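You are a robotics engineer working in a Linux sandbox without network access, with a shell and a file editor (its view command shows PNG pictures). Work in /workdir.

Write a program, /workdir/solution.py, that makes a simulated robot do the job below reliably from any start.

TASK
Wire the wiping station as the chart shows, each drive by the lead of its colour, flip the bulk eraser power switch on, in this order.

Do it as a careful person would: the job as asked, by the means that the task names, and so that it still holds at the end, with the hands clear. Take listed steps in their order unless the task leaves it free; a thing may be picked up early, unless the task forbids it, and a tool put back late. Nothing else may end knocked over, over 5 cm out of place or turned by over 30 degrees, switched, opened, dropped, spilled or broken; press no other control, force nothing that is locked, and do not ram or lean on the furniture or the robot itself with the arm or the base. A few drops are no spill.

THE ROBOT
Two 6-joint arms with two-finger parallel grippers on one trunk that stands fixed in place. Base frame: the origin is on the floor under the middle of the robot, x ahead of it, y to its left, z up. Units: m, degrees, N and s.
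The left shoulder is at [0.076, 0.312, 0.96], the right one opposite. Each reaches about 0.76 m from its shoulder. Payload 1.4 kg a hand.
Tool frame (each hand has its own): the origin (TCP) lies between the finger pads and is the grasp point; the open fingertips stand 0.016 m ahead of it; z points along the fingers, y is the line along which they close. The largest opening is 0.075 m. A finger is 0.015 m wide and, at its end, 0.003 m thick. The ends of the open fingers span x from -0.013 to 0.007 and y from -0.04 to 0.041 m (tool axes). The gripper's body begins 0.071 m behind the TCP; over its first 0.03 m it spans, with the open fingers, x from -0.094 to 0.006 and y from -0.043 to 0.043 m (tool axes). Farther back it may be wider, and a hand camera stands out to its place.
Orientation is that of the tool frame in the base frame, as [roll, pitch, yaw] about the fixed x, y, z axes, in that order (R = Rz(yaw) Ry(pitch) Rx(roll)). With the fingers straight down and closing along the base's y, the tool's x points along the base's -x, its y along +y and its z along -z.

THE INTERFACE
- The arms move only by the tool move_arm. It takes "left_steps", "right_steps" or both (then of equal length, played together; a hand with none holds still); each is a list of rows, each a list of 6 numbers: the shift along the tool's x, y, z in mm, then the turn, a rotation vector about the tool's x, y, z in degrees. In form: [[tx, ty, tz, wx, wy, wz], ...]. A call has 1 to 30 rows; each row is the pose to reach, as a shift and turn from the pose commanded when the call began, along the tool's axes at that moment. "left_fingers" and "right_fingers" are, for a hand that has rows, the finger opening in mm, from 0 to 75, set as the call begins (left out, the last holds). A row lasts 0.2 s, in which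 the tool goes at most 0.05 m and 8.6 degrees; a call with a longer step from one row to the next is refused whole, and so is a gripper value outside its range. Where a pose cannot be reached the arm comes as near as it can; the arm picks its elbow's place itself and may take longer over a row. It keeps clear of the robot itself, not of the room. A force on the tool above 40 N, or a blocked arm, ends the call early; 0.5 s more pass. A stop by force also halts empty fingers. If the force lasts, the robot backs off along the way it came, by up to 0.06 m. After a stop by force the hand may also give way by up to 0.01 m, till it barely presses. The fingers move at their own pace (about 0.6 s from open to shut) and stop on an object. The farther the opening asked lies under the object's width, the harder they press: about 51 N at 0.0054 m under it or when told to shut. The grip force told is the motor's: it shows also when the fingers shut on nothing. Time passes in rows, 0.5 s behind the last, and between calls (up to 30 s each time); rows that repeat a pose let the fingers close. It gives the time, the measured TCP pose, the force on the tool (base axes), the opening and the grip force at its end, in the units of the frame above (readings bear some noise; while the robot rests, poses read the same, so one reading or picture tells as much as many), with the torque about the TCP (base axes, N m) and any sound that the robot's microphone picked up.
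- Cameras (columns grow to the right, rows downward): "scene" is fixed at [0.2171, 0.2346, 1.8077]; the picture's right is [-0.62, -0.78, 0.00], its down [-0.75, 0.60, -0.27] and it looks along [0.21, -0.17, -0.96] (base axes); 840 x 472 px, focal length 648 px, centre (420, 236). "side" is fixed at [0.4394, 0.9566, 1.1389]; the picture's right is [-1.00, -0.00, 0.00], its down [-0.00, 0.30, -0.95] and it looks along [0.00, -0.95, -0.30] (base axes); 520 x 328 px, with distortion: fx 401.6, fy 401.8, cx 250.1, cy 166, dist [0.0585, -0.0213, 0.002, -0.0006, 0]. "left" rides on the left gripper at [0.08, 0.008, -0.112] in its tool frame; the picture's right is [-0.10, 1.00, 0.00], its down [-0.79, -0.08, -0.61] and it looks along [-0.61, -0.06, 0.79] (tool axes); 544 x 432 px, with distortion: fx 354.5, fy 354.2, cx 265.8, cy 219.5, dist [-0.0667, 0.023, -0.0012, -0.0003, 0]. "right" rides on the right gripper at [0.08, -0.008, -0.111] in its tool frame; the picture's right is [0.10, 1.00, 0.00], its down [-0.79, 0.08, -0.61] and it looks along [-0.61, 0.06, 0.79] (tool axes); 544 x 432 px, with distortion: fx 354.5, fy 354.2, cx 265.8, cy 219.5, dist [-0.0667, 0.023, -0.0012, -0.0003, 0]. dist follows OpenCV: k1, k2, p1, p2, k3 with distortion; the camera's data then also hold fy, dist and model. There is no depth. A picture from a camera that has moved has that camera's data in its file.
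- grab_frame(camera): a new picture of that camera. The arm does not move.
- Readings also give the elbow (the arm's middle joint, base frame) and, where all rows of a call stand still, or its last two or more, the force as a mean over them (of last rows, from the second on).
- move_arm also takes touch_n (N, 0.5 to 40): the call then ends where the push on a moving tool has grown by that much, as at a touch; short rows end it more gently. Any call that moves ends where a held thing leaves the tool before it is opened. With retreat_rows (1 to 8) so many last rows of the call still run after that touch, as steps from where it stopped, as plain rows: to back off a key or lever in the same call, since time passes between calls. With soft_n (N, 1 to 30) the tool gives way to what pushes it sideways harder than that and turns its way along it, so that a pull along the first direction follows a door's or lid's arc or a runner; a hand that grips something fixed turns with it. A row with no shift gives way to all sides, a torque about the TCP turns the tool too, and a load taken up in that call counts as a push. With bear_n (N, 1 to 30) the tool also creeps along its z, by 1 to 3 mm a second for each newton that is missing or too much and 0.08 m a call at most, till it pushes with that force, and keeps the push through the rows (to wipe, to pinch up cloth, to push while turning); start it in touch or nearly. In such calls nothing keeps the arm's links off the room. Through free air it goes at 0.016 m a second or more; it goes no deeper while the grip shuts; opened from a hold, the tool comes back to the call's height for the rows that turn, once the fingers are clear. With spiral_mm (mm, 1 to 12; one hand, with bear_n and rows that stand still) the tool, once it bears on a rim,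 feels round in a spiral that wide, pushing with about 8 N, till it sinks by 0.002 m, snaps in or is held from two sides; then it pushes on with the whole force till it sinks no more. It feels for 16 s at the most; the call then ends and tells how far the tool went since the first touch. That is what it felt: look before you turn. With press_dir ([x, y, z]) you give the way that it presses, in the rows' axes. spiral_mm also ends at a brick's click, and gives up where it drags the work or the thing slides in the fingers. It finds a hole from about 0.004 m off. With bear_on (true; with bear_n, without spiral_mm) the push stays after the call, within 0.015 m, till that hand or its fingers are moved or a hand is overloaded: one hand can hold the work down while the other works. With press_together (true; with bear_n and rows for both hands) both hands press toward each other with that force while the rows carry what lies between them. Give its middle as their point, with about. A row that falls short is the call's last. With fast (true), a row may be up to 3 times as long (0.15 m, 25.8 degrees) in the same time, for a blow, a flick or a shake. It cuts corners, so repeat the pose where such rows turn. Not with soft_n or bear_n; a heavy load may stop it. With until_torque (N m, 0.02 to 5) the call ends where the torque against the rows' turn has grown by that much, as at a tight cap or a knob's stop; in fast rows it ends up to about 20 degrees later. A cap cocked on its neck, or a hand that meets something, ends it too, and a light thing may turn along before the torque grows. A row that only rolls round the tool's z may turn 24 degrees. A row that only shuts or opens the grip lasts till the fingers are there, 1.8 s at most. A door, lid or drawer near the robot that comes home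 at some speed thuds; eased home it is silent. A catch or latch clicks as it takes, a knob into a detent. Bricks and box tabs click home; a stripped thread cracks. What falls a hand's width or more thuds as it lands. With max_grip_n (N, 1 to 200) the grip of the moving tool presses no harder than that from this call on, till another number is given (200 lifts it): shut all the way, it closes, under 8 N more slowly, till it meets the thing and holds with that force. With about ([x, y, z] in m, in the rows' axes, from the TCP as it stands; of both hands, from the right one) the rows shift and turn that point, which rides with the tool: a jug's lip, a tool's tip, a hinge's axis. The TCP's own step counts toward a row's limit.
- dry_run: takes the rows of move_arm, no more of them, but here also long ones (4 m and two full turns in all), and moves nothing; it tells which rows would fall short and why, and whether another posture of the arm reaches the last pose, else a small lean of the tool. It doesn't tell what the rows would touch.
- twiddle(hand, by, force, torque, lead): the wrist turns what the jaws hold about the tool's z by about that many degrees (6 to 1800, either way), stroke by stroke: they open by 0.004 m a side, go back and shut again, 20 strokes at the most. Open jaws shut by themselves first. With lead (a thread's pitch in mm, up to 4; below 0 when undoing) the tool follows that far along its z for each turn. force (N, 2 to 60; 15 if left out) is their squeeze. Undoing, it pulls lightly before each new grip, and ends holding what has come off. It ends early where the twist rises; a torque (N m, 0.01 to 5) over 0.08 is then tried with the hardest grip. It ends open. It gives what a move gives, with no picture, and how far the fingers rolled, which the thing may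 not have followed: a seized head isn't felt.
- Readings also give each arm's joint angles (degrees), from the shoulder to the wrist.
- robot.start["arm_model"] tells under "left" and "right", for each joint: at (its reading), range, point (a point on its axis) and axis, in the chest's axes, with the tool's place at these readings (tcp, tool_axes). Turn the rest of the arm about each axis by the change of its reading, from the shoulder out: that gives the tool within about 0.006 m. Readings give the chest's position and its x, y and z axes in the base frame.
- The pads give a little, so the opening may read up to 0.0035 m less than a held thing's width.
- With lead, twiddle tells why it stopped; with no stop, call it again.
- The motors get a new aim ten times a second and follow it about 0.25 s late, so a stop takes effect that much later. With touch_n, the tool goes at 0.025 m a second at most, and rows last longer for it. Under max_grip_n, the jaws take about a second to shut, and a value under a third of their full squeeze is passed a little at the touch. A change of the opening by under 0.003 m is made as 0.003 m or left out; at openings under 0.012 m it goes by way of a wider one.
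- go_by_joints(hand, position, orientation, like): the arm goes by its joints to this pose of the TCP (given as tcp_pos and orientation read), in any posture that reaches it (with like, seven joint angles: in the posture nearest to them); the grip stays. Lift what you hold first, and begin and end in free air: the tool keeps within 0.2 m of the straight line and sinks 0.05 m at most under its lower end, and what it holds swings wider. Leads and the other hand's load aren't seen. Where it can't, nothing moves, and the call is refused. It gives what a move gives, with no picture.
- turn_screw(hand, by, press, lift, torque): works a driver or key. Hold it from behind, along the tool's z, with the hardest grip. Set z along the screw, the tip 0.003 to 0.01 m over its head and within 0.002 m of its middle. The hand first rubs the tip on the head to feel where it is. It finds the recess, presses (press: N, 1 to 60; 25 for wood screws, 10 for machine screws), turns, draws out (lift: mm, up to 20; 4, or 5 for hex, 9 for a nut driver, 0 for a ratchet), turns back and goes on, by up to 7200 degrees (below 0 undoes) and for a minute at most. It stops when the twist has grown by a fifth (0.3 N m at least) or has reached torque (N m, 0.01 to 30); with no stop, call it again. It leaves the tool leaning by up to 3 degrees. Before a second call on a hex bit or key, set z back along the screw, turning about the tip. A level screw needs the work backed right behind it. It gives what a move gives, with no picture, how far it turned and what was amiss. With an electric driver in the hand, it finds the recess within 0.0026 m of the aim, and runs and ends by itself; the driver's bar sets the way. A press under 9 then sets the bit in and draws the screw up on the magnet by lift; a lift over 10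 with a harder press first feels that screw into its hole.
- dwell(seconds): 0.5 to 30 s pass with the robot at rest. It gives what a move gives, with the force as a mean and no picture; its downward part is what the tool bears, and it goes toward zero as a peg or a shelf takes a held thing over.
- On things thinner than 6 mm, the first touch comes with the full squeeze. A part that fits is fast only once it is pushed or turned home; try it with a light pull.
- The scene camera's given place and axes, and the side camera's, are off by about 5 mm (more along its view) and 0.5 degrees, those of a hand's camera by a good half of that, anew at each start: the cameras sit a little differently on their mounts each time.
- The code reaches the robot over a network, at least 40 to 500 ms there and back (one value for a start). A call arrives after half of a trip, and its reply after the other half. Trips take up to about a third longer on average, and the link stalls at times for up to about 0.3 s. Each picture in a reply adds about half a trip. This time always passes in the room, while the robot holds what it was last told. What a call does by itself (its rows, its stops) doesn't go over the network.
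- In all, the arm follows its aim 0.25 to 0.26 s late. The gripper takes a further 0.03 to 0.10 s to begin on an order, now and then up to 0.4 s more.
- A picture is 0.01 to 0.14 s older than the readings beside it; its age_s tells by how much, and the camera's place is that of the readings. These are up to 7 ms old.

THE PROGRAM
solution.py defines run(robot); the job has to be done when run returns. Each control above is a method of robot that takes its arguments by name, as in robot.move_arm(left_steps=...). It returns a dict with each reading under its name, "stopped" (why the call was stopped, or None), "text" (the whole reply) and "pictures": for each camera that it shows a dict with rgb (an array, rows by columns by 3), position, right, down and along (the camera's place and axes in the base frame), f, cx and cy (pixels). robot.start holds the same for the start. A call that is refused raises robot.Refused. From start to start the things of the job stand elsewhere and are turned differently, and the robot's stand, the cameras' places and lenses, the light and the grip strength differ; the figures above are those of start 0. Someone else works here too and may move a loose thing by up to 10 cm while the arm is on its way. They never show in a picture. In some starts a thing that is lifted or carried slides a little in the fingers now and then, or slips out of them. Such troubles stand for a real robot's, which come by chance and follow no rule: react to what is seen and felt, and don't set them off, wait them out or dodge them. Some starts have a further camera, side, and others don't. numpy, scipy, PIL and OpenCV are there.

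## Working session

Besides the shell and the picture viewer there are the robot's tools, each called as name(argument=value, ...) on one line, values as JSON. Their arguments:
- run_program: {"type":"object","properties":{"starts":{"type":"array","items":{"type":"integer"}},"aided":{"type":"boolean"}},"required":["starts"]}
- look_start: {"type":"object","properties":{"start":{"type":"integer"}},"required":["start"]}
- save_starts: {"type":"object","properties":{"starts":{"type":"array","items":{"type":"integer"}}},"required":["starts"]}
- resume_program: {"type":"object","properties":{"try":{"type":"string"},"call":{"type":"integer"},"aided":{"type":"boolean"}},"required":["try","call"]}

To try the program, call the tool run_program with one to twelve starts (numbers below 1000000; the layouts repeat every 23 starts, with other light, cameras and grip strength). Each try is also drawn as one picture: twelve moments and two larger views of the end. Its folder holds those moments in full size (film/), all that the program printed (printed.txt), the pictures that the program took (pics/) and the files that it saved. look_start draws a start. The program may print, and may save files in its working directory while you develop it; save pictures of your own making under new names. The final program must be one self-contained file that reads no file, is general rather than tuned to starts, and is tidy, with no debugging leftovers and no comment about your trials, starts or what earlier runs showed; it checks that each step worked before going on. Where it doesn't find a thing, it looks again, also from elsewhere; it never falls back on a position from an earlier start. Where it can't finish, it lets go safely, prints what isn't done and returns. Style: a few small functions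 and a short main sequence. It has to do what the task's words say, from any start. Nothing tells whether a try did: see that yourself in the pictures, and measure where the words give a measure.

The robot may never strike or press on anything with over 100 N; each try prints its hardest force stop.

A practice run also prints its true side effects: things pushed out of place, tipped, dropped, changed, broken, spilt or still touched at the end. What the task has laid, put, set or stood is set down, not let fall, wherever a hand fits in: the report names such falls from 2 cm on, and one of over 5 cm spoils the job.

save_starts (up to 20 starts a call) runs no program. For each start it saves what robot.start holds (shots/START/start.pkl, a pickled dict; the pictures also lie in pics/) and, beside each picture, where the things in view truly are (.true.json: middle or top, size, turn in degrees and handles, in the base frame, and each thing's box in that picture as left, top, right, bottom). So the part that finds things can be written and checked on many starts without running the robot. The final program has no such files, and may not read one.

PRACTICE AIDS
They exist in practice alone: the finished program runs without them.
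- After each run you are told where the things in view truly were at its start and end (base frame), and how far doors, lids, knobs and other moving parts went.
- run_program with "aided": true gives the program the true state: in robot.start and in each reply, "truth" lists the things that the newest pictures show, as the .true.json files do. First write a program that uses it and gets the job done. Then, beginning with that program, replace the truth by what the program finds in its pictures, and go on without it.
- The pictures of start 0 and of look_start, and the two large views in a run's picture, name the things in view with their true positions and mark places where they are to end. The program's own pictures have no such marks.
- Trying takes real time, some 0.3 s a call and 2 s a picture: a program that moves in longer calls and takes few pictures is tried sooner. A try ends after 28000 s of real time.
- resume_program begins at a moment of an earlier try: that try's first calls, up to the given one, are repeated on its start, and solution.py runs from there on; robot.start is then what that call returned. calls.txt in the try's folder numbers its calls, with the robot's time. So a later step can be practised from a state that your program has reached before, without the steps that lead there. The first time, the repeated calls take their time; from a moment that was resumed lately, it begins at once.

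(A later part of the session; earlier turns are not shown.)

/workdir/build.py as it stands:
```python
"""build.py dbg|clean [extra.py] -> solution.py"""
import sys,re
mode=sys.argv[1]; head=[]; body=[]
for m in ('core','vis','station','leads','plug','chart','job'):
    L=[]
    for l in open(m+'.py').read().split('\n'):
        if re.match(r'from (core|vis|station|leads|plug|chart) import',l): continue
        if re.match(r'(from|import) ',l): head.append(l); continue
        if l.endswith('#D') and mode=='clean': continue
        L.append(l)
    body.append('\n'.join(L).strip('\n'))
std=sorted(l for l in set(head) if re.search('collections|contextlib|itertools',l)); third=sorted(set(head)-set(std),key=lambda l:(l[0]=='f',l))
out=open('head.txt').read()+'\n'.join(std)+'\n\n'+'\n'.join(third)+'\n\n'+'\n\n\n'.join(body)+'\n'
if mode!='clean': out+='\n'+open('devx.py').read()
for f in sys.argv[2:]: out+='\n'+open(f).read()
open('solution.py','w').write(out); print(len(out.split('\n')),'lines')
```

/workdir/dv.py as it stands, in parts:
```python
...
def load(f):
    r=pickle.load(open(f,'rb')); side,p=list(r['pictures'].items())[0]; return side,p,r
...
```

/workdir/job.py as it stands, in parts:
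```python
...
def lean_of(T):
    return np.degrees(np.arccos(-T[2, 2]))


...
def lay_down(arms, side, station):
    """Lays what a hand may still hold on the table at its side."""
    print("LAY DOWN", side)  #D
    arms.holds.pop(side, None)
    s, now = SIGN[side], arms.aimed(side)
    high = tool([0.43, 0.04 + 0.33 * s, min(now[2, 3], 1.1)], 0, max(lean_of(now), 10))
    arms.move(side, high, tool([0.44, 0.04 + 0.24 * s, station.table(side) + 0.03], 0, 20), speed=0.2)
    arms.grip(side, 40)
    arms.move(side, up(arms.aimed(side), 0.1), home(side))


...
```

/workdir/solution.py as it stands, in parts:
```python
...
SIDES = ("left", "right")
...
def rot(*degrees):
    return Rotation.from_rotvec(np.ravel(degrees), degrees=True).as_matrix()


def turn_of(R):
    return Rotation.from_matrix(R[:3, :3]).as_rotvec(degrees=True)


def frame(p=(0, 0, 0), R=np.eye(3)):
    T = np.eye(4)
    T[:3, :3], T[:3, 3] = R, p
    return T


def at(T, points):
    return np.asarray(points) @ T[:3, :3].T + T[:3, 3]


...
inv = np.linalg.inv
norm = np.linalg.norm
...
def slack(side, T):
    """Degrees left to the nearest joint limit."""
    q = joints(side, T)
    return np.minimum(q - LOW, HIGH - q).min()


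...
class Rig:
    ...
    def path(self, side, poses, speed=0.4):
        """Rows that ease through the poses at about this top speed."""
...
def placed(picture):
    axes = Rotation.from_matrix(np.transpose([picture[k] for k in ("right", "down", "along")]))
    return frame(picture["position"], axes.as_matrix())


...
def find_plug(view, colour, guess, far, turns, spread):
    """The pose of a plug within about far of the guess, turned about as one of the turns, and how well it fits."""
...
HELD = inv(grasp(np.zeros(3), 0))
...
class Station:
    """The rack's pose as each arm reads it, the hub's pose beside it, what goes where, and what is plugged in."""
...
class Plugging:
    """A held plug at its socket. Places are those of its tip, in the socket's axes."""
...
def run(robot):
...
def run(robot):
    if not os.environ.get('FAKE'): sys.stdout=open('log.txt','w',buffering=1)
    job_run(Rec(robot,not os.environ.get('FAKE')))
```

```bash
cd /workdir && cat > tmp/fake.py <<'EOF'
"""kinematic dry run of solution.py with canned pictures and stubbed close-up vision: fake.py src slip_rate seed"""
import sys,os,pickle,glob,traceback; sys.path.insert(0,'/workdir'); os.environ['FAKE']='1'
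import solution as M
from solution import *
SRC=sys.argv[1] if len(sys.argv)>1 else '4'; RATE=float(sys.argv[2]) if len(sys.argv)>2 else 0; dice=np.random.default_rng(int(sys.argv[3]) if len(sys.argv)>3 else 1)
class Fake:
    class Refused(Exception): pass
    def __init__(s):
        s.start=pickle.load(open(f'/workdir/runs/019_start{SRC}/rec.pkl','rb'))[2]; s.t=0; s.w={k:.075 for k in SIDES}; s.heard=None; s.k=0; s.calls=s.pics=0
        s.T={k:frame(s.start[k+'_tcp_pos'],Rotation.from_euler('xyz',s.start[k+'_orientation'],degrees=True).as_matrix()) for k in SIDES}
        s.mount={k:inv(s.T[k])@M.placed(s.start['pictures'][k]) for k in SIDES}
    def read(s):
        r=dict(t=round(s.t,1),stopped=None,text='',heard=s.heard); s.heard=None; s.calls+=1
        for k in SIDES:
            T=s.T[k].copy(); T[2,3]+=max(.74-at(T,[0,0,.016])[2],0)
            r.update({k+'_tcp_pos':T[:3,3].round(4).tolist(),k+'_orientation':Rotation.from_matrix(T[:3,:3]).as_euler('xyz',degrees=True).tolist(),k+'_grip_width':s.w[k],k+'_ft_force':[0,0,0]})
        return r
    def go_by_joints(s,**k): s.t+=.7; return s.read()
    def dwell(s,seconds): s.t+=seconds; return s.read()
    def move_arm(s,fast=True,**kw):
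        where=' < '.join(f.name+':'+str(f.lineno) for f in traceback.extract_stack()[::-1] if f.name not in('move_arm','call','play','move','grip','together','<module>'))[:70]
        for k in SIDES:
            if k+'_steps' in kw:
                rows=np.array(kw[k+'_steps']); assert 1<=len(rows)<=30 and np.isfinite(rows).all(),where
                P=[s.T[k]]+[s.T[k]@frame(r[:3]/1000,rot(r[3:])) for r in rows]
                big=max(norm(turn_of(inv(a)@b)) for a,b in zip(P,P[1:]))
                assert all(norm(a[:3,3]-b[:3,3])<.15 for a,b in zip(P,P[1:])) and big<25.8,where
                if big>22: print('BIG TURN',k,round(big,1),where)
                m=min(slack(k,T) for T in P)
                if m<5: print('LOW SLACK',k,round(m,1),where)
                s.T[k]=P[-1]
                if 'seat' in where and dice.random()>8*RATE: s.heard='snap'
            if k+'_fingers' in kw: s.w[k]=kw[k+'_fingers']/1000 or (.002 if s.T[k][2,3]<.77 and 'pinch' in where else .016 if where.startswith(('catch','unplug','grip_higher')) and dice.random()>8*RATE else 0)
            if s.w[k] in(.016,.002) and dice.random()<RATE: s.w[k]=0
        s.t+=.6+.2*len(rows); return s.read()
    def grab_frame(s,camera):
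        s.pics+=1; s.t+=.3
        if camera=='scene': return dict(pictures={})
        f=[f.name for f in traceback.extract_stack()]; tag='survey' if 'survey' in f or 'switch_on' in f else 'over'
        if tag=='survey' and s.T[camera][2,3]>1.03: tag='chart'
        d=SRC if tag!='over' else {'left':'4','right':'5'}[camera]
        g=sorted(glob.glob(f'/workdir/runs/019_start{d}/p*_{camera[0]}{tag}{"A" if s.w[camera]<.03 else "B"}.pkl')) or glob.glob(f'/workdir/runs/019_start4/p*_{camera[0]}{tag}B.pkl')
        p=dict(pickle.load(open(g[0],'rb'))['pictures'][camera])
        if not('survey' in f or 'look_past_fingers' in f):
            C=s.T[camera]@s.mount[camera]; p.update(position=C[:3,3],right=C[:3,0],down=C[:3,1],along=C[:3,2])
        return dict(pictures={camera:p})
def find_hanging(view,colour,guess,far):
    if far>.03 and np.allclose(guess[:3,:3],np.eye(3)): return frame(guess[:3,3]+dice.normal(0,.01,3),rot(0,0,dice.uniform(0,180))),2*(dice.random()>10*RATE)
    return guess.copy(),2
M.find_hanging=find_hanging; M.find_held=lambda v:M.HELD@frame([0,0,.001]); M.find_plug.dbg=(1,1); M.aim_pinch=lambda v,p:p.pose
M.Station.refit=lambda *a:None; M.Station.dbg=0
M.Plugging.miss=lambda p:np.array([.004,0,-.0045 if getattr(p,'dragged',0) else 0]); _db=M.Plugging.draw_back
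def db(p): _db(p); p.dragged=1
M.Plugging.draw_back=db
if os.path.exists('/workdir/tmp/fake_extra.py'): exec(open('/workdir/tmp/fake_extra.py').read())
os.makedirs('/tmp/fake_start'+SRC,exist_ok=True); os.chdir('/tmp/fake_start'+SRC)
f=Fake(); M.run(f); print('t',f.t,'calls',f.calls,'pics',f.pics)
os.system('rm -rf /tmp/fake_start'+SRC)
EOF
(python3 tmp/fake.py 4 > tmp/f1.txt 2>&1; python3 tmp/fake.py 3 0.03 2 > tmp/f2.txt 2>&1); grep -E "LOW|BIG|^t |Error|Not|SWITCH|^plan|File" tmp/f1.txt | cut -c1-150; echo; grep -E "LOW|BIG|^t |Error|Not|File" tmp/f2.txt | sed 's/[-0-9.]* \([a-z_]*:\)/\1/' | sort | uniq -c | cut -c1-150; grep -cE "SLIP" tmp/f2.txt;  grep -cE "UNPL" tmp/f2.txt
```

```text
plan left yellow [0.359  0.36   0.7521] 0.07800000000000004 0.04 [ 1.8 86.4  0. ]
plan left green [0.451  0.374  0.7521] 0.07800000000000004 0.032 [ 2.3 88.6  0. ]
plan left red [0.565  0.354  0.7521] 0.07800000000000004 0.04 [ 2.9 80.9  0. ]
plan right white [ 0.37   -0.26    0.7548] 0.07800000000000004 0.04 [   1.9 -100.6    0. ]
plan right orange [ 0.483  -0.257   0.7548] 0.07600000000000004 0.04 [  2.5 -83.    0. ]
plan right blue [ 0.561  -0.26    0.7548] 0.08000000000000004 0.022 [  2.8 -83.2   0. ]
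SWITCH 12  0 -0.006210503754621025
SWITCH 18  0 -0.006210503754621025
SWITCH 26  0 -0.006210503754621025
Not done: all leads are wired, but the switch is still off.
t 594.6000000000003 calls 306 pics 151

      1   File "/workdir/solution.py", line 1106, in wire
      1   File "/workdir/solution.py", line 1160, in run
      1   File "/workdir/solution.py", line 1207, in run
      1   File "/workdir/solution.py", line 847, in spot
      1   File "/workdir/solution.py", line 881, in catch
      1   File "/workdir/solution.py", line 914, in hand_over
      1   File "/workdir/tmp/fake.py", line 57, in <module>
      1 LOW SLACK left lay_down:769 < let_go:1121 < wire:1113 < run:1160 < run:1207
      1 ValueError: cannot convert float NaN to integer
2
0
```

```bash
cd /workdir && tail -22 tmp/f2.txt | cut -c1-170; grep LOW tmp/f2.txt
```

```text
  File "/workdir/tmp/fake.py", line 57, in <module>
    f=Fake(); M.run(f); print('t',f.t,'calls',f.calls,'pics',f.pics)
              ~~~~~^^^
  File "/workdir/solution.py", line 1207, in run
    job_run(Rec(robot,not os.environ.get('FAKE')))
    ~~~~~~~^^^^^^^^^^^^^^^^^^^^^^^^^^^^^^^^^^^^^^^
  File "/workdir/solution.py", line 1160, in run
    wire(arms, station, side, plan)
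    ~~~~^^^^^^^^^^^^^^^^^^^^^^^^^^^
  File "/workdir/solution.py", line 1106, in wire
    hanging = hang_again(arms, station, plan.colour, side) if attempt else hand_over(arms, side, plan)
                                                                           ~~~~~~~~~^^^^^^^^^^^^^^^^^^
  File "/workdir/solution.py", line 914, in hand_over
    if not catch(arms, other, plan.colour):
           ~~~~~^^^^^^^^^^^^^^^^^^^^^^^^^^
  File "/workdir/solution.py", line 881, in catch
    plug, width = spot(arms, side, colour), 0
                  ~~~~^^^^^^^^^^^^^^^^^^^^
  File "/workdir/solution.py", line 847, in spot
    print("  hang", seen[:3, 3], round(facing(side, seen)), round(180 - lean_of(seen)), np.round(find_plug.dbg, 2), arms.robot.near(colour, seen))  #D
                                                            ~~~~~^^^^^^^^^^^^^^^^^^^^^
ValueError: cannot convert float NaN to integer
LOW SLACK left 2.2 lay_down:769 < let_go:1121 < wire:1113 < run:1160 < run:1207
```

```bash
cd /workdir && sed -i 's/return np.degrees(np.arccos(-T\[2, 2\]))/return np.degrees(np.arctan2(norm(T[:2, 2]), -T[2, 2]))/; s/min(now\[2, 3\], 1.1)\], 0, max(lean_of(now), 10))/min(now[2, 3], 1.08)], 0, np.interp(now[2, 3], (0.85, 1.08), (10, 50)))/' job.py && python3 build.py dbg && (python3 tmp/fake.py 3 0.03 2 > tmp/f2.txt 2>&1 & python3 tmp/fake.py 6 0.02 3 > tmp/f3.txt 2>&1; wait); cat tmp/f2.txt tmp/f3.txt | grep -E "LOW|BIG|^t |Error|Not|File" | sed 's/[-0-9.]* \([a-z_]*:\)/\1/' | sort | uniq -c | cut -c1-150; grep -cE "SLIP" tmp/f[23].txt;  grep -cE "UNPL" tmp/f[23].txt; grep -c PULL tmp/f[23].txt
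```

```text
1208 lines
      1 LOW SLACK right leave_start:677 < run:1150 < run:1207
      2 Notdone: all leads are wired, but the switch is still off.
      1 t 1123.5999999999894 calls 610 pics 255
      1 t 1433.0999999999847 calls 796 pics 316
tmp/f2.txt:7
tmp/f3.txt:13
tmp/f2.txt:2
tmp/f3.txt:5
tmp/f2.txt:1
tmp/f3.txt:4
```

run_program(starts=[0,1,2,7,8,9,10,11,12,13,14,15], aided=true)

```text
start 0: the program ran to its end; ended at 2510 s after 1687 calls; force stops 0; side effects: none; picture: runs/022_start0/film.png
truly, at the start (base frame, m): red drive lead middle [0.563, 0.369, 0.743]; red drive plug middle [0.567, 0.264, 0.745], turned -164.0 degrees; red drive plug middle [0.615, 0.277, 0.745], turned -164.0 degrees; yellow drive lead middle [0.392, 0.395, 0.743]; yellow drive plug middle [0.383, 0.289, 0.745], turned -172.0 degrees; yellow drive plug middle [0.432, 0.297, 0.745], turned -172.0 degrees; green drive lead middle [0.453, 0.286, 0.743]; green drive plug middle [0.382, 0.205, 0.745], turned -178.0 degrees; green drive plug middle [0.432, 0.206, 0.745], turned -178.0 degrees; blue drive lead middle [0.476, -0.345, 0.743]; blue drive plug middle [0.451, -0.242, 0.745], turned 0.0 degrees; blue drive plug middle [0.501, -0.242, 0.745], turned 0.0 degrees; white drive lead middle [0.407, -0.271, 0.743]; white drive plug middle [0.374, -0.17, 0.745], turned 4.0 degrees; white drive plug middle [0.424, -0.167, 0.745], turned 4.0 degrees; orange drive lead middle [0.477, -0.259, 0.747]
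truly, at the end (base frame, m): red drive lead middle [0.589, 0.087, 0.85]; red drive plug middle [0.596, 0.162, 0.857], turned 88.0 degrees; red drive plug middle [0.486, 0.066, 0.781], turned 83.0 degrees; yellow drive lead middle [0.395, 0.113, 0.744]; yellow drive plug middle [0.431, 0.179, 0.753], turned 148.0 degrees; yellow drive plug middle [0.356, 0.117, 0.751], turned -132.0 degrees; green drive lead middle [0.455, 0.327, 0.765]; green drive plug middle [0.487, 0.314, 0.746], turned -112.0 degrees; green drive plug middle [0.379, 0.24, 0.749], turned 178.0 degrees; blue drive lead middle [0.477, -0.347, 0.743]; blue drive plug middle [0.451, -0.246, 0.745], turned 0.0 degrees; blue drive plug middle [0.502, -0.242, 0.745], turned 0.0 degrees; white drive lead middle [0.533, -0.115, 0.764]; white drive plug middle [0.461, -0.198, 0.753], turned 71.0 degrees; white drive plug middle [0.535, 0.003, 0.749], turned -131.0 degrees; orange drive lead middle [0.48, -0.268, 0.747]

start 1: the program ran to its end; ended at 2654 s after 2024 calls; force stops 3, the hardest at 46 N; side effects: none; picture: runs/022_start1/film.png
truly, at the start (base frame, m): red drive lead middle [0.468, 0.415, 0.744]; red drive plug middle [0.456, 0.31, 0.745], turned -172.0 degrees; red drive plug middle [0.506, 0.317, 0.745], turned -173.0 degrees; yellow drive lead middle [0.385, 0.336, 0.743]; yellow drive plug middle [0.36, 0.233, 0.745], turned 180.0 degrees; yellow drive plug middle [0.41, 0.233, 0.745], turned 180.0 degrees; green drive lead middle [0.501, 0.346, 0.743]; green drive plug middle [0.475, 0.244, 0.745], turned 179.0 degrees; green drive plug middle [0.525, 0.244, 0.745], turned 179.0 degrees; blue drive lead middle [0.606, -0.21, 0.744]; blue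 drive plug middle [0.615, -0.104, 0.745], turned -17.0 degrees; blue drive plug middle [0.662, -0.122, 0.745], turned -19.0 degrees; white drive lead middle [0.415, -0.297, 0.743]; white drive plug middle [0.377, -0.199, 0.745], turned 7.0 degrees; white drive plug middle [0.427, -0.192, 0.745], turned 7.0 degrees; orange drive lead middle [0.551, -0.244, 0.743]
truly, at the end (base frame, m): red drive lead middle [0.468, 0.416, 0.744]; red drive plug middle [0.458, 0.312, 0.745], turned -170.0 degrees; red drive plug middle [0.506, 0.317, 0.745], turned -172.0 degrees; yellow drive lead middle [0.396, 0.046, 0.773]; yellow drive plug middle [0.339, 0.022, 0.761], turned 104.0 degrees; yellow drive plug middle [0.345, -0.055, 0.748], turned 134.0 degrees; green drive lead middle [0.501, 0.346, 0.743]; green drive plug middle [0.474, 0.244, 0.745], turned -180.0 degrees; green drive plug middle [0.526, 0.243, 0.745], turned 180.0 degrees; blue drive lead middle [0.531, 0.328, 0.763]; blue drive plug middle [0.507, 0.25, 0.749], turned -124.0 degrees; blue drive plug middle [0.452, 0.29, 0.762], turned -36.0 degrees; white drive lead middle [0.457, 0.378, 0.753]; white drive plug middle [0.432, 0.343, 0.747], turned 98.0 degrees; white drive plug middle [0.423, 0.32, 0.749], turned 117.0 degrees; orange drive lead middle [0.445, -0.219, 0.753]

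start 2: the program ran to its end; ended at 2505 s after 1601 calls; force stops 3, the hardest at 49 N; side effects: none; picture: runs/022_start2/film.png
truly, at the start (base frame, m): red drive lead middle [0.711, 0.342, 0.743]; red drive plug middle [0.643, 0.261, 0.745], turned 154.0 degrees; red drive plug middle [0.688, 0.239, 0.745], turned 154.0 degrees; yellow drive lead middle [0.331, 0.212, 0.742]; yellow drive plug middle [0.351, 0.109, 0.745], turned -155.0 degrees; yellow drive plug middle [0.396, 0.129, 0.745], turned -155.0 degrees; green drive lead middle [0.464, 0.334, 0.743]; green drive plug middle [0.488, 0.231, 0.745], turned -153.0 degrees; green drive plug middle [0.533, 0.254, 0.745], turned -153.0 degrees; blue drive lead middle [0.483, -0.321, 0.744]; blue drive plug middle [0.457, -0.218, 0.745], turned 1.0 degrees; blue drive plug middle [0.507, -0.218, 0.745], turned 0.0 degrees; white drive lead middle [0.367, -0.188, 0.743]; white drive plug middle [0.337, -0.087, 0.745], turned 2.0 degrees; white drive plug middle [0.387, -0.085, 0.745], turned 2.0 degrees; orange drive lead middle [0.462, -0.248, 0.743]
truly, at the end (base frame, m): red drive lead middle [0.712, 0.342, 0.743]; red drive plug middle [0.644, 0.261, 0.745], turned 150.0 degrees; red drive plug middle [0.688, 0.239, 0.745], turned 154.0 degrees; yellow drive lead middle [0.607, 0.085, 0.884]; yellow drive plug middle [0.544, 0.142, 0.782], turned -105.0 degrees; yellow drive plug middle [0.614, 0.123, 0.859], turned -102.0 degrees; green drive lead middle [0.456, -0.181, 0.762]; green drive plug middle [0.483, -0.256, 0.75], turned -47.0 degrees; green drive plug middle [0.398, -0.226, 0.749], turned -86.0 degrees; blue drive lead middle [0.481, -0.323, 0.744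]; blue drive plug middle [0.467, -0.222, 0.745], turned -7.0 degrees; blue drive plug middle [0.504, -0.219, 0.745], turned -2.0 degrees; white drive lead middle [0.447, -0.259, 0.757]; white drive plug middle [0.439, -0.156, 0.75], turned -88.0 degrees; white drive plug middle [0.439, -0.258, 0.749], turned -108.0 degrees; orange drive lead middle [0.456, -0.249, 0.743]

start 7: the program ran to its end; ended at 2567 s after 1709 calls; force stops 4, the hardest at 42 N; side effects: none; picture: runs/022_start7/film.png
truly, at the start (base frame, m): red drive lead middle [0.629, 0.344, 0.743]; red drive plug middle [0.574, 0.253, 0.745], turned 163.0 degrees; red drive plug middle [0.622, 0.238, 0.745], turned 163.0 degrees; yellow drive lead middle [0.354, 0.38, 0.743]; yellow drive plug middle [0.365, 0.275, 0.745], turned -160.0 degrees; yellow drive plug middle [0.412, 0.292, 0.745], turned -160.0 degrees; green drive lead middle [0.473, 0.394, 0.743]; green drive plug middle [0.453, 0.29, 0.745], turned -177.0 degrees; green drive plug middle [0.503, 0.292, 0.745], turned -177.0 degrees; blue drive lead middle [0.56, -0.248, 0.743]; blue drive plug middle [0.579, -0.144, 0.745], turned -24.0 degrees; blue drive plug middle [0.624, -0.165, 0.745], turned -25.0 degrees; white drive lead middle [0.386, -0.269, 0.743]; white drive plug middle [0.358, -0.168, 0.745], turned 1.0 degrees; white drive plug middle [0.408, -0.166, 0.745], turned 1.0 degrees; orange drive lead middle [0.517, -0.284, 0.744]
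truly, at the end (base frame, m): red drive lead middle [0.463, 0.327, 0.755]; red drive plug middle [0.422, 0.342, 0.753], turned -66.0 degrees; red drive plug middle [0.411, 0.302, 0.752], turned 9.0 degrees; yellow drive lead middle [0.336, 0.375, 0.743]; yellow drive plug middle [0.348, 0.273, 0.745], turned -163.0 degrees; yellow drive plug middle [0.367, 0.278, 0.745], turned -172.0 degrees; green drive lead middle [0.439, 0.264, 0.749]; green drive plug middle [0.397, 0.355, 0.745], turned 83.0 degrees; green drive plug middle [0.384, 0.291, 0.748], turned 8.0 degrees; blue drive lead middle [0.494, 0.022, 0.834]; blue drive plug middle [0.444, 0.107, 0.781], turned 95.0 degrees; blue drive plug middle [0.554, 0.02, 0.857], turned 90.0 degrees; white drive lead middle [0.421, 0.314, 0.752]; white drive plug middle [0.375, 0.424, 0.747], turned 4.0 degrees; white drive plug middle [0.427, 0.319, 0.745], turned 45.0 degrees; orange drive lead middle [0.518, -0.057, 0.818]

start 8: the program ran to its end; ended at 2623 s after 1650 calls; force stops 1, the hardest at 52 N; side effects: none; picture: runs/022_start8/film.png
truly, at the start (base frame, m): red drive lead middle [0.612, 0.388, 0.743]; red drive plug middle [0.59, 0.284, 0.745], turned -178.0 degrees; red drive plug middle [0.64, 0.286, 0.745], turned -178.0 degrees; yellow drive lead middle [0.372, 0.386, 0.743]; yellow drive plug middle [0.391, 0.283, 0.745], turned -156.0 degrees; yellow drive plug middle [0.436, 0.303, 0.745], turned -156.0 degrees; green drive lead middle [0.485, 0.353, 0.743]; green drive plug middle [0.49, 0.247, 0.745], turned -164.0 degrees; green drive plug middle [0.538, 0.261, 0.745], turned -164.0 degrees; blue drive lead middle [0.637, -0.307, 0.743]; blue drive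 plug middle [0.579, -0.219, 0.745], turned 19.0 degrees; blue drive plug middle [0.626, -0.202, 0.745], turned 19.0 degrees; white drive lead middle [0.408, -0.256, 0.744]; white drive plug middle [0.379, -0.155, 0.745], turned 7.0 degrees; white drive plug middle [0.415, -0.153, 0.745], turned 8.0 degrees; orange drive lead middle [0.466, -0.243, 0.744]
truly, at the end (base frame, m): red drive lead middle [0.612, 0.388, 0.743]; red drive plug middle [0.59, 0.284, 0.745], turned -178.0 degrees; red drive plug middle [0.64, 0.286, 0.745], turned -178.0 degrees; yellow drive lead middle [0.448, -0.185, 0.751]; yellow drive plug middle [0.464, -0.288, 0.75], turned 174.0 degrees; yellow drive plug middle [0.41, -0.179, 0.756], turned -171.0 degrees; green drive lead middle [0.412, 0.244, 0.762]; green drive plug middle [0.452, 0.31, 0.75], turned 61.0 degrees; green drive plug middle [0.405, 0.201, 0.749], turned -162.0 degrees; blue drive lead middle [0.502, -0.213, 0.755]; blue drive plug middle [0.464, -0.218, 0.752], turned 51.0 degrees; blue drive plug middle [0.442, -0.127, 0.754], turned 58.0 degrees; white drive lead middle [0.408, -0.255, 0.743]; white drive plug middle [0.379, -0.155, 0.745], turned 6.0 degrees; white drive plug middle [0.399, -0.156, 0.745], turned 18.0 degrees; orange drive lead middle [0.467, -0.241, 0.744]

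start 9: the program ran to its end; ended at 2579 s after 1706 calls; force stops 2, the hardest at 40 N; side effects: none; picture: runs/022_start9/film.png
truly, at the start (base frame, m): red drive lead middle [0.594, 0.37, 0.743]; red drive plug middle [0.573, 0.267, 0.745], turned -178.0 degrees; red drive plug middle [0.623, 0.269, 0.745], turned -178.0 degrees; yellow drive lead middle [0.38, 0.331, 0.743]; yellow drive plug middle [0.381, 0.225, 0.745], turned -166.0 degrees; yellow drive plug middle [0.43, 0.237, 0.745], turned -166.0 degrees; green drive lead middle [0.51, 0.383, 0.743]; green drive plug middle [0.476, 0.283, 0.745], turned 174.0 degrees; green drive plug middle [0.525, 0.278, 0.745], turned 174.0 degrees; blue drive lead middle [0.599, -0.249, 0.743]; blue drive plug middle [0.612, -0.145, 0.745], turned -21.0 degrees; blue drive plug middle [0.659, -0.162, 0.745], turned -21.0 degrees; white drive lead middle [0.371, -0.237, 0.743]; white drive plug middle [0.348, -0.134, 0.745], turned -1.0 degrees; white drive plug middle [0.398, -0.135, 0.745], turned -1.0 degrees; orange drive lead middle [0.485, -0.278, 0.743]
truly, at the end (base frame, m): red drive lead middle [0.482, -0.064, 0.847]; red drive plug middle [0.414, 0.055, 0.859], turned 154.0 degrees; red drive plug middle [0.478, -0.127, 0.749], turned 144.0 degrees; yellow drive lead middle [0.44, -0.22, 0.762]; yellow drive plug middle [0.448, -0.268, 0.754], turned 36.0 degrees; yellow drive plug middle [0.432, -0.214, 0.745], turned -48.0 degrees; green drive lead middle [0.509, 0.383, 0.743]; green drive plug middle [0.476, 0.283, 0.745], turned 174.0 degrees; green drive plug middle [0.525, 0.278, 0.745], turned 176.0 degrees; blue drive lead middle [0.506, 0.258, 0.751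]; blue drive plug middle [0.404, 0.274, 0.752], turned 40.0 degrees; blue drive plug middle [0.477, 0.335, 0.753], turned 119.0 degrees; white drive lead middle [0.501, 0.221, 0.764]; white drive plug middle [0.469, 0.259, 0.75], turned -44.0 degrees; white drive plug middle [0.424, 0.269, 0.75], turned -90.0 degrees; orange drive lead middle [0.51, 0.0, 0.849]

start 10: the program ran to its end; ended at 2432 s after 1522 calls; force stops 15, the hardest at 49 N; side effects: wiping dock was pushed out of place; picture: runs/022_start10/film.png
truly, at the start (base frame, m): red drive lead middle [0.604, 0.366, 0.743]; red drive plug middle [0.582, 0.263, 0.745], turned -179.0 degrees; red drive plug middle [0.631, 0.264, 0.745], turned -179.0 degrees; yellow drive lead middle [0.349, 0.296, 0.743]; yellow drive plug middle [0.34, 0.191, 0.745], turned -172.0 degrees; yellow drive plug middle [0.389, 0.199, 0.745], turned -172.0 degrees; green drive lead middle [0.403, 0.382, 0.743]; green drive plug middle [0.4, 0.277, 0.745], turned -168.0 degrees; green drive plug middle [0.449, 0.287, 0.745], turned -168.0 degrees; blue drive lead middle [0.613, -0.275, 0.743]; blue drive plug middle [0.619, -0.17, 0.745], turned -17.0 degrees; blue drive plug middle [0.667, -0.185, 0.745], turned -17.0 degrees; white drive lead middle [0.352, -0.228, 0.743]; white drive plug middle [0.366, -0.124, 0.745], turned -22.0 degrees; white drive plug middle [0.412, -0.142, 0.745], turned -22.0 degrees; orange drive lead middle [0.539, -0.232, 0.743]
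truly, at the end (base frame, m): red drive lead middle [0.416, -0.139, 0.804]; red drive plug middle [0.47, -0.175, 0.748], turned 166.0 degrees; yellow drive lead middle [0.471, -0.085, 0.791]; yellow drive plug middle [0.363, -0.109, 0.755], turned -96.0 degrees; yellow drive plug middle [0.524, 0.013, 0.849], turned -124.0 degrees; green drive lead middle [0.42, -0.062, 0.828]; green drive plug middle [0.393, 0.035, 0.783], turned -112.0 degrees; green drive plug middle [0.493, -0.051, 0.817], turned 174.0 degrees; blue drive lead middle [0.463, -0.181, 0.779]; blue drive plug middle [0.461, -0.226, 0.75], turned 93.0 degrees; blue drive plug middle [0.575, -0.124, 0.75], turned 87.0 degrees; white drive lead middle [0.462, -0.165, 0.77]; white drive plug middle [0.471, -0.204, 0.757], turned 92.0 degrees; white drive plug middle [0.4, -0.175, 0.746], turned -78.0 degrees; orange drive lead middle [0.514, -0.247, 0.764]; orange drive plug middle [0.45, -0.207, 0.764], turned 36.0 degrees

start 11: the program ran to its end; ended at 914 s after 574 calls; force stops 0; side effects: none; picture: runs/022_start11/film.png
truly, at the start (base frame, m): red drive lead middle [0.686, 0.324, 0.743]; red drive plug middle [0.607, 0.254, 0.745], turned 145.0 degrees; red drive plug middle [0.648, 0.226, 0.745], turned 145.0 degrees; yellow drive lead middle [0.422, 0.319, 0.743]; yellow drive plug middle [0.352, 0.24, 0.745], turned 152.0 degrees; yellow drive plug middle [0.396, 0.217, 0.745], turned 152.0 degrees; green drive lead middle [0.532, 0.337, 0.743]; green drive plug middle [0.508, 0.234, 0.745], turned -180.0 degrees; green drive plug middle [0.558, 0.234, 0.745], turned -180.0 degrees; blue drive lead middle [0.599, -0.313, 0.743]; blue drive plug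 middle [0.583, -0.215, 0.746], turned -7.0 degrees; blue drive plug middle [0.621, -0.208, 0.745], turned 0.0 degrees; white drive lead middle [0.371, -0.287, 0.743]; white drive plug middle [0.377, -0.182, 0.745], turned -17.0 degrees; white drive plug middle [0.425, -0.197, 0.745], turned -17.0 degrees; orange drive lead middle [0.543, -0.294, 0.744]
truly, at the end (base frame, m): red drive lead middle [0.526, 0.073, 0.856]; red drive plug middle [0.552, 0.142, 0.857], turned 93.0 degrees; red drive plug middle [0.438, 0.07, 0.781], turned 101.0 degrees; yellow drive lead middle [0.513, 0.079, 0.836]; yellow drive plug middle [0.555, 0.098, 0.857], turned 93.0 degrees; yellow drive plug middle [0.424, 0.144, 0.781], turned 100.0 degrees; green drive lead middle [0.546, -0.016, 0.86]; green drive plug middle [0.558, 0.054, 0.858], turned 93.0 degrees; green drive plug middle [0.454, -0.004, 0.781], turned 100.0 degrees; blue drive lead middle [0.507, 0.063, 0.875]; blue drive plug middle [0.561, 0.011, 0.857], turned 93.0 degrees; blue drive plug middle [0.43, 0.107, 0.782], turned 102.0 degrees; white drive lead middle [0.554, -0.08, 0.837]; white drive plug middle [0.462, -0.042, 0.782], turned 100.0 degrees; white drive plug middle [0.564, -0.033, 0.857], turned 92.0 degrees; orange drive lead middle [0.552, 0.006, 0.853]

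start 12: the program ran to its end; ended at 2419 s after 1514 calls; force stops 1, the hardest at 40 N; side effects: none; picture: runs/022_start12/film.png
truly, at the start (base frame, m): red drive lead middle [0.615, 0.366, 0.743]; red drive plug middle [0.59, 0.263, 0.745], turned 180.0 degrees; red drive plug middle [0.64, 0.263, 0.745], turned 180.0 degrees; yellow drive lead middle [0.378, 0.337, 0.743]; yellow drive plug middle [0.382, 0.232, 0.745], turned -164.0 degrees; yellow drive plug middle [0.43, 0.246, 0.745], turned -164.0 degrees; green drive lead middle [0.467, 0.341, 0.743]; green drive plug middle [0.481, 0.236, 0.745], turned -159.0 degrees; green drive plug middle [0.527, 0.254, 0.745], turned -159.0 degrees; blue drive lead middle [0.605, -0.224, 0.743]; blue drive plug middle [0.573, -0.123, 0.745], turned 4.0 degrees; blue drive plug middle [0.623, -0.119, 0.745], turned 4.0 degrees; white drive lead middle [0.367, -0.234, 0.743]; white drive plug middle [0.37, -0.128, 0.745], turned -15.0 degrees; white drive plug middle [0.418, -0.142, 0.745], turned -15.0 degrees; orange drive lead middle [0.496, -0.258, 0.743]
truly, at the end (base frame, m): red drive lead middle [0.361, 0.016, 0.753]; red drive plug middle [0.398, 0.035, 0.75], turned -28.0 degrees; red drive plug middle [0.417, 0.007, 0.75], turned 0.0 degrees; yellow drive lead middle [0.587, 0.088, 0.879]; yellow drive plug middle [0.583, 0.131, 0.857], turned 92.0 degrees; yellow drive plug middle [0.514, 0.127, 0.782], turned 84.0 degrees; green drive lead middle [0.594, 0.006, 0.868]; green drive plug middle [0.583, 0.086, 0.857], turned 91.0 degrees; green drive plug middle [0.5, -0.024, 0.781], turned 83.0 degrees; blue drive lead middle [0.487, 0.299, 0.754]; blue drive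 plug middle [0.406, 0.327, 0.751], turned 58.0 degrees; blue drive plug middle [0.445, 0.294, 0.745], turned 125.0 degrees; white drive lead middle [0.335, -0.257, 0.694]; white drive plug middle [0.31, -0.261, 0.543], turned 22.0 degrees; white drive plug middle [0.464, -0.221, 0.75], turned -106.0 degrees; orange drive lead middle [0.492, -0.202, 0.745]

start 13: the program ran to its end; ended at 2458 s after 1858 calls; force stops 0; side effects: wiping dock was pushed out of place; picture: runs/022_start13/film.png
truly, at the start (base frame, m): red drive lead middle [0.577, 0.35, 0.743]; red drive plug middle [0.565, 0.245, 0.745], turned -173.0 degrees; red drive plug middle [0.614, 0.251, 0.745], turned -173.0 degrees; yellow drive lead middle [0.403, 0.363, 0.743]; yellow drive plug middle [0.36, 0.267, 0.745], turned 170.0 degrees; yellow drive plug middle [0.409, 0.258, 0.745], turned 170.0 degrees; green drive lead middle [0.49, 0.392, 0.743]; green drive plug middle [0.47, 0.289, 0.745], turned -177.0 degrees; green drive plug middle [0.52, 0.291, 0.745], turned -177.0 degrees; blue drive lead middle [0.48, -0.346, 0.744]; blue drive plug middle [0.448, -0.245, 0.745], turned 5.0 degrees; blue drive plug middle [0.497, -0.242, 0.746], turned 3.0 degrees; white drive lead middle [0.356, -0.211, 0.743]; white drive plug middle [0.372, -0.107, 0.745], turned -23.0 degrees; white drive plug middle [0.418, -0.127, 0.745], turned -23.0 degrees; orange drive lead middle [0.499, -0.248, 0.743]
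truly, at the end (base frame, m): red drive lead middle [0.577, 0.35, 0.743]; red drive plug middle [0.565, 0.245, 0.745], turned -173.0 degrees; red drive plug middle [0.614, 0.251, 0.745], turned -173.0 degrees; yellow drive lead middle [0.505, 0.29, 0.756]; yellow drive plug middle [0.431, 0.253, 0.754], turned 116.0 degrees; yellow drive plug middle [0.493, 0.406, 0.748], turned -81.0 degrees; green drive lead middle [0.49, 0.392, 0.743]; green drive plug middle [0.471, 0.289, 0.745], turned -178.0 degrees; green drive plug middle [0.52, 0.291, 0.745], turned -177.0 degrees; blue drive lead middle [0.346, 0.055, 0.769]; blue drive plug middle [0.404, 0.077, 0.78], turned -114.0 degrees; blue drive plug middle [0.431, -0.014, 0.773], turned -54.0 degrees; white drive lead middle [0.539, -0.113, 0.835]; white drive plug middle [0.592, -0.132, 0.87], turned -75.0 degrees; white drive plug middle [0.456, -0.009, 0.781], turned -92.0 degrees; orange drive lead middle [0.511, 0.309, 0.77]

start 14: the program ran to its end; ended at 2505 s after 1556 calls; force stops 5, the hardest at 42 N; side effects: none; picture: runs/022_start14/film.png
truly, at the start (base frame, m): red drive lead middle [0.649, 0.357, 0.743]; red drive plug middle [0.637, 0.253, 0.745], turned -173.0 degrees; red drive plug middle [0.686, 0.259, 0.745], turned -173.0 degrees; yellow drive lead middle [0.444, 0.364, 0.743]; yellow drive plug middle [0.378, 0.282, 0.745], turned 155.0 degrees; yellow drive plug middle [0.423, 0.26, 0.745], turned 155.0 degrees; green drive lead middle [0.538, 0.381, 0.743]; green drive plug middle [0.488, 0.288, 0.745], turned 165.0 degrees; green drive plug middle [0.536, 0.275, 0.745], turned 165.0 degrees; blue drive lead middle [0.594, -0.305, 0.743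]; blue drive plug middle [0.565, -0.203, 0.745], turned 2.0 degrees; blue drive plug middle [0.615, -0.201, 0.745], turned 2.0 degrees; white drive lead middle [0.326, -0.275, 0.742]; white drive plug middle [0.355, -0.173, 0.745], turned -29.0 degrees; white drive plug middle [0.398, -0.198, 0.745], turned -29.0 degrees; orange drive lead middle [0.533, -0.228, 0.743]
truly, at the end (base frame, m): red drive lead middle [0.543, 0.096, 0.874]; red drive plug middle [0.555, 0.171, 0.857], turned 98.0 degrees; red drive plug middle [0.455, 0.072, 0.781], turned 91.0 degrees; yellow drive lead middle [0.542, 0.097, 0.858]; yellow drive plug middle [0.562, 0.127, 0.857], turned 97.0 degrees; yellow drive plug middle [0.453, 0.148, 0.781], turned 90.0 degrees; green drive lead middle [0.559, 0.012, 0.855]; green drive plug middle [0.568, 0.084, 0.857], turned 98.0 degrees; green drive plug middle [0.457, -0.004, 0.781], turned 90.0 degrees; blue drive lead middle [0.523, 0.35, 0.755]; blue drive plug middle [0.459, 0.359, 0.746], turned 63.0 degrees; blue drive plug middle [0.483, 0.326, 0.749], turned 125.0 degrees; white drive lead middle [0.406, 0.33, 0.75]; white drive plug middle [0.442, 0.427, 0.753], turned 164.0 degrees; white drive plug middle [0.442, 0.293, 0.747], turned -74.0 degrees; orange drive lead middle [0.544, -0.001, 0.888]

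start 15: the program ran to its end; ended at 2491 s after 1660 calls; force stops 1, the hardest at 40 N; side effects: none; picture: runs/022_start15/film.png
truly, at the start (base frame, m): red drive lead middle [0.651, 0.306, 0.743]; red drive plug middle [0.688, 0.207, 0.745], turned -146.0 degrees; red drive plug middle [0.729, 0.235, 0.745], turned -146.0 degrees; yellow drive lead middle [0.35, 0.355, 0.743]; yellow drive plug middle [0.35, 0.249, 0.745], turned -167.0 degrees; yellow drive plug middle [0.398, 0.261, 0.745], turned -167.0 degrees; green drive lead middle [0.432, 0.321, 0.743]; green drive plug middle [0.458, 0.219, 0.745], turned -152.0 degrees; green drive plug middle [0.502, 0.242, 0.745], turned -152.0 degrees; blue drive lead middle [0.63, -0.263, 0.743]; blue drive plug middle [0.621, -0.158, 0.745], turned -9.0 degrees; blue drive plug middle [0.67, -0.166, 0.745], turned -9.0 degrees; white drive lead middle [0.37, -0.282, 0.743]; white drive plug middle [0.359, -0.177, 0.745], turned -8.0 degrees; white drive plug middle [0.408, -0.184, 0.745], turned -8.0 degrees; orange drive lead middle [0.496, -0.249, 0.743]
truly, at the end (base frame, m): red drive lead middle [0.464, -0.045, 0.863]; red drive plug middle [0.462, -0.123, 0.745], turned -85.0 degrees; red drive plug middle [0.513, 0.073, 0.859], turned -81.0 degrees; yellow drive lead middle [0.35, 0.355, 0.743]; yellow drive plug middle [0.35, 0.249, 0.745], turned -167.0 degrees; yellow drive plug middle [0.398, 0.261, 0.745], turned -167.0 degrees; green drive lead middle [0.438, 0.314, 0.743]; green drive plug middle [0.459, 0.218, 0.745], turned -148.0 degrees; green drive plug middle [0.501, 0.223, 0.745], turned -158.0 degrees; blue drive lead middle [0.447, 0.289, 0.765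]; blue drive plug middle [0.422, 0.407, 0.748], turned 110.0 degrees; blue drive plug middle [0.403, 0.302, 0.749], turned -177.0 degrees; white drive lead middle [0.537, -0.119, 0.834]; white drive plug middle [0.542, -0.099, 0.857], turned -80.0 degrees; white drive plug middle [0.462, -0.039, 0.781], turned -84.0 degrees; orange drive lead middle [0.532, -0.048, 0.861]
```

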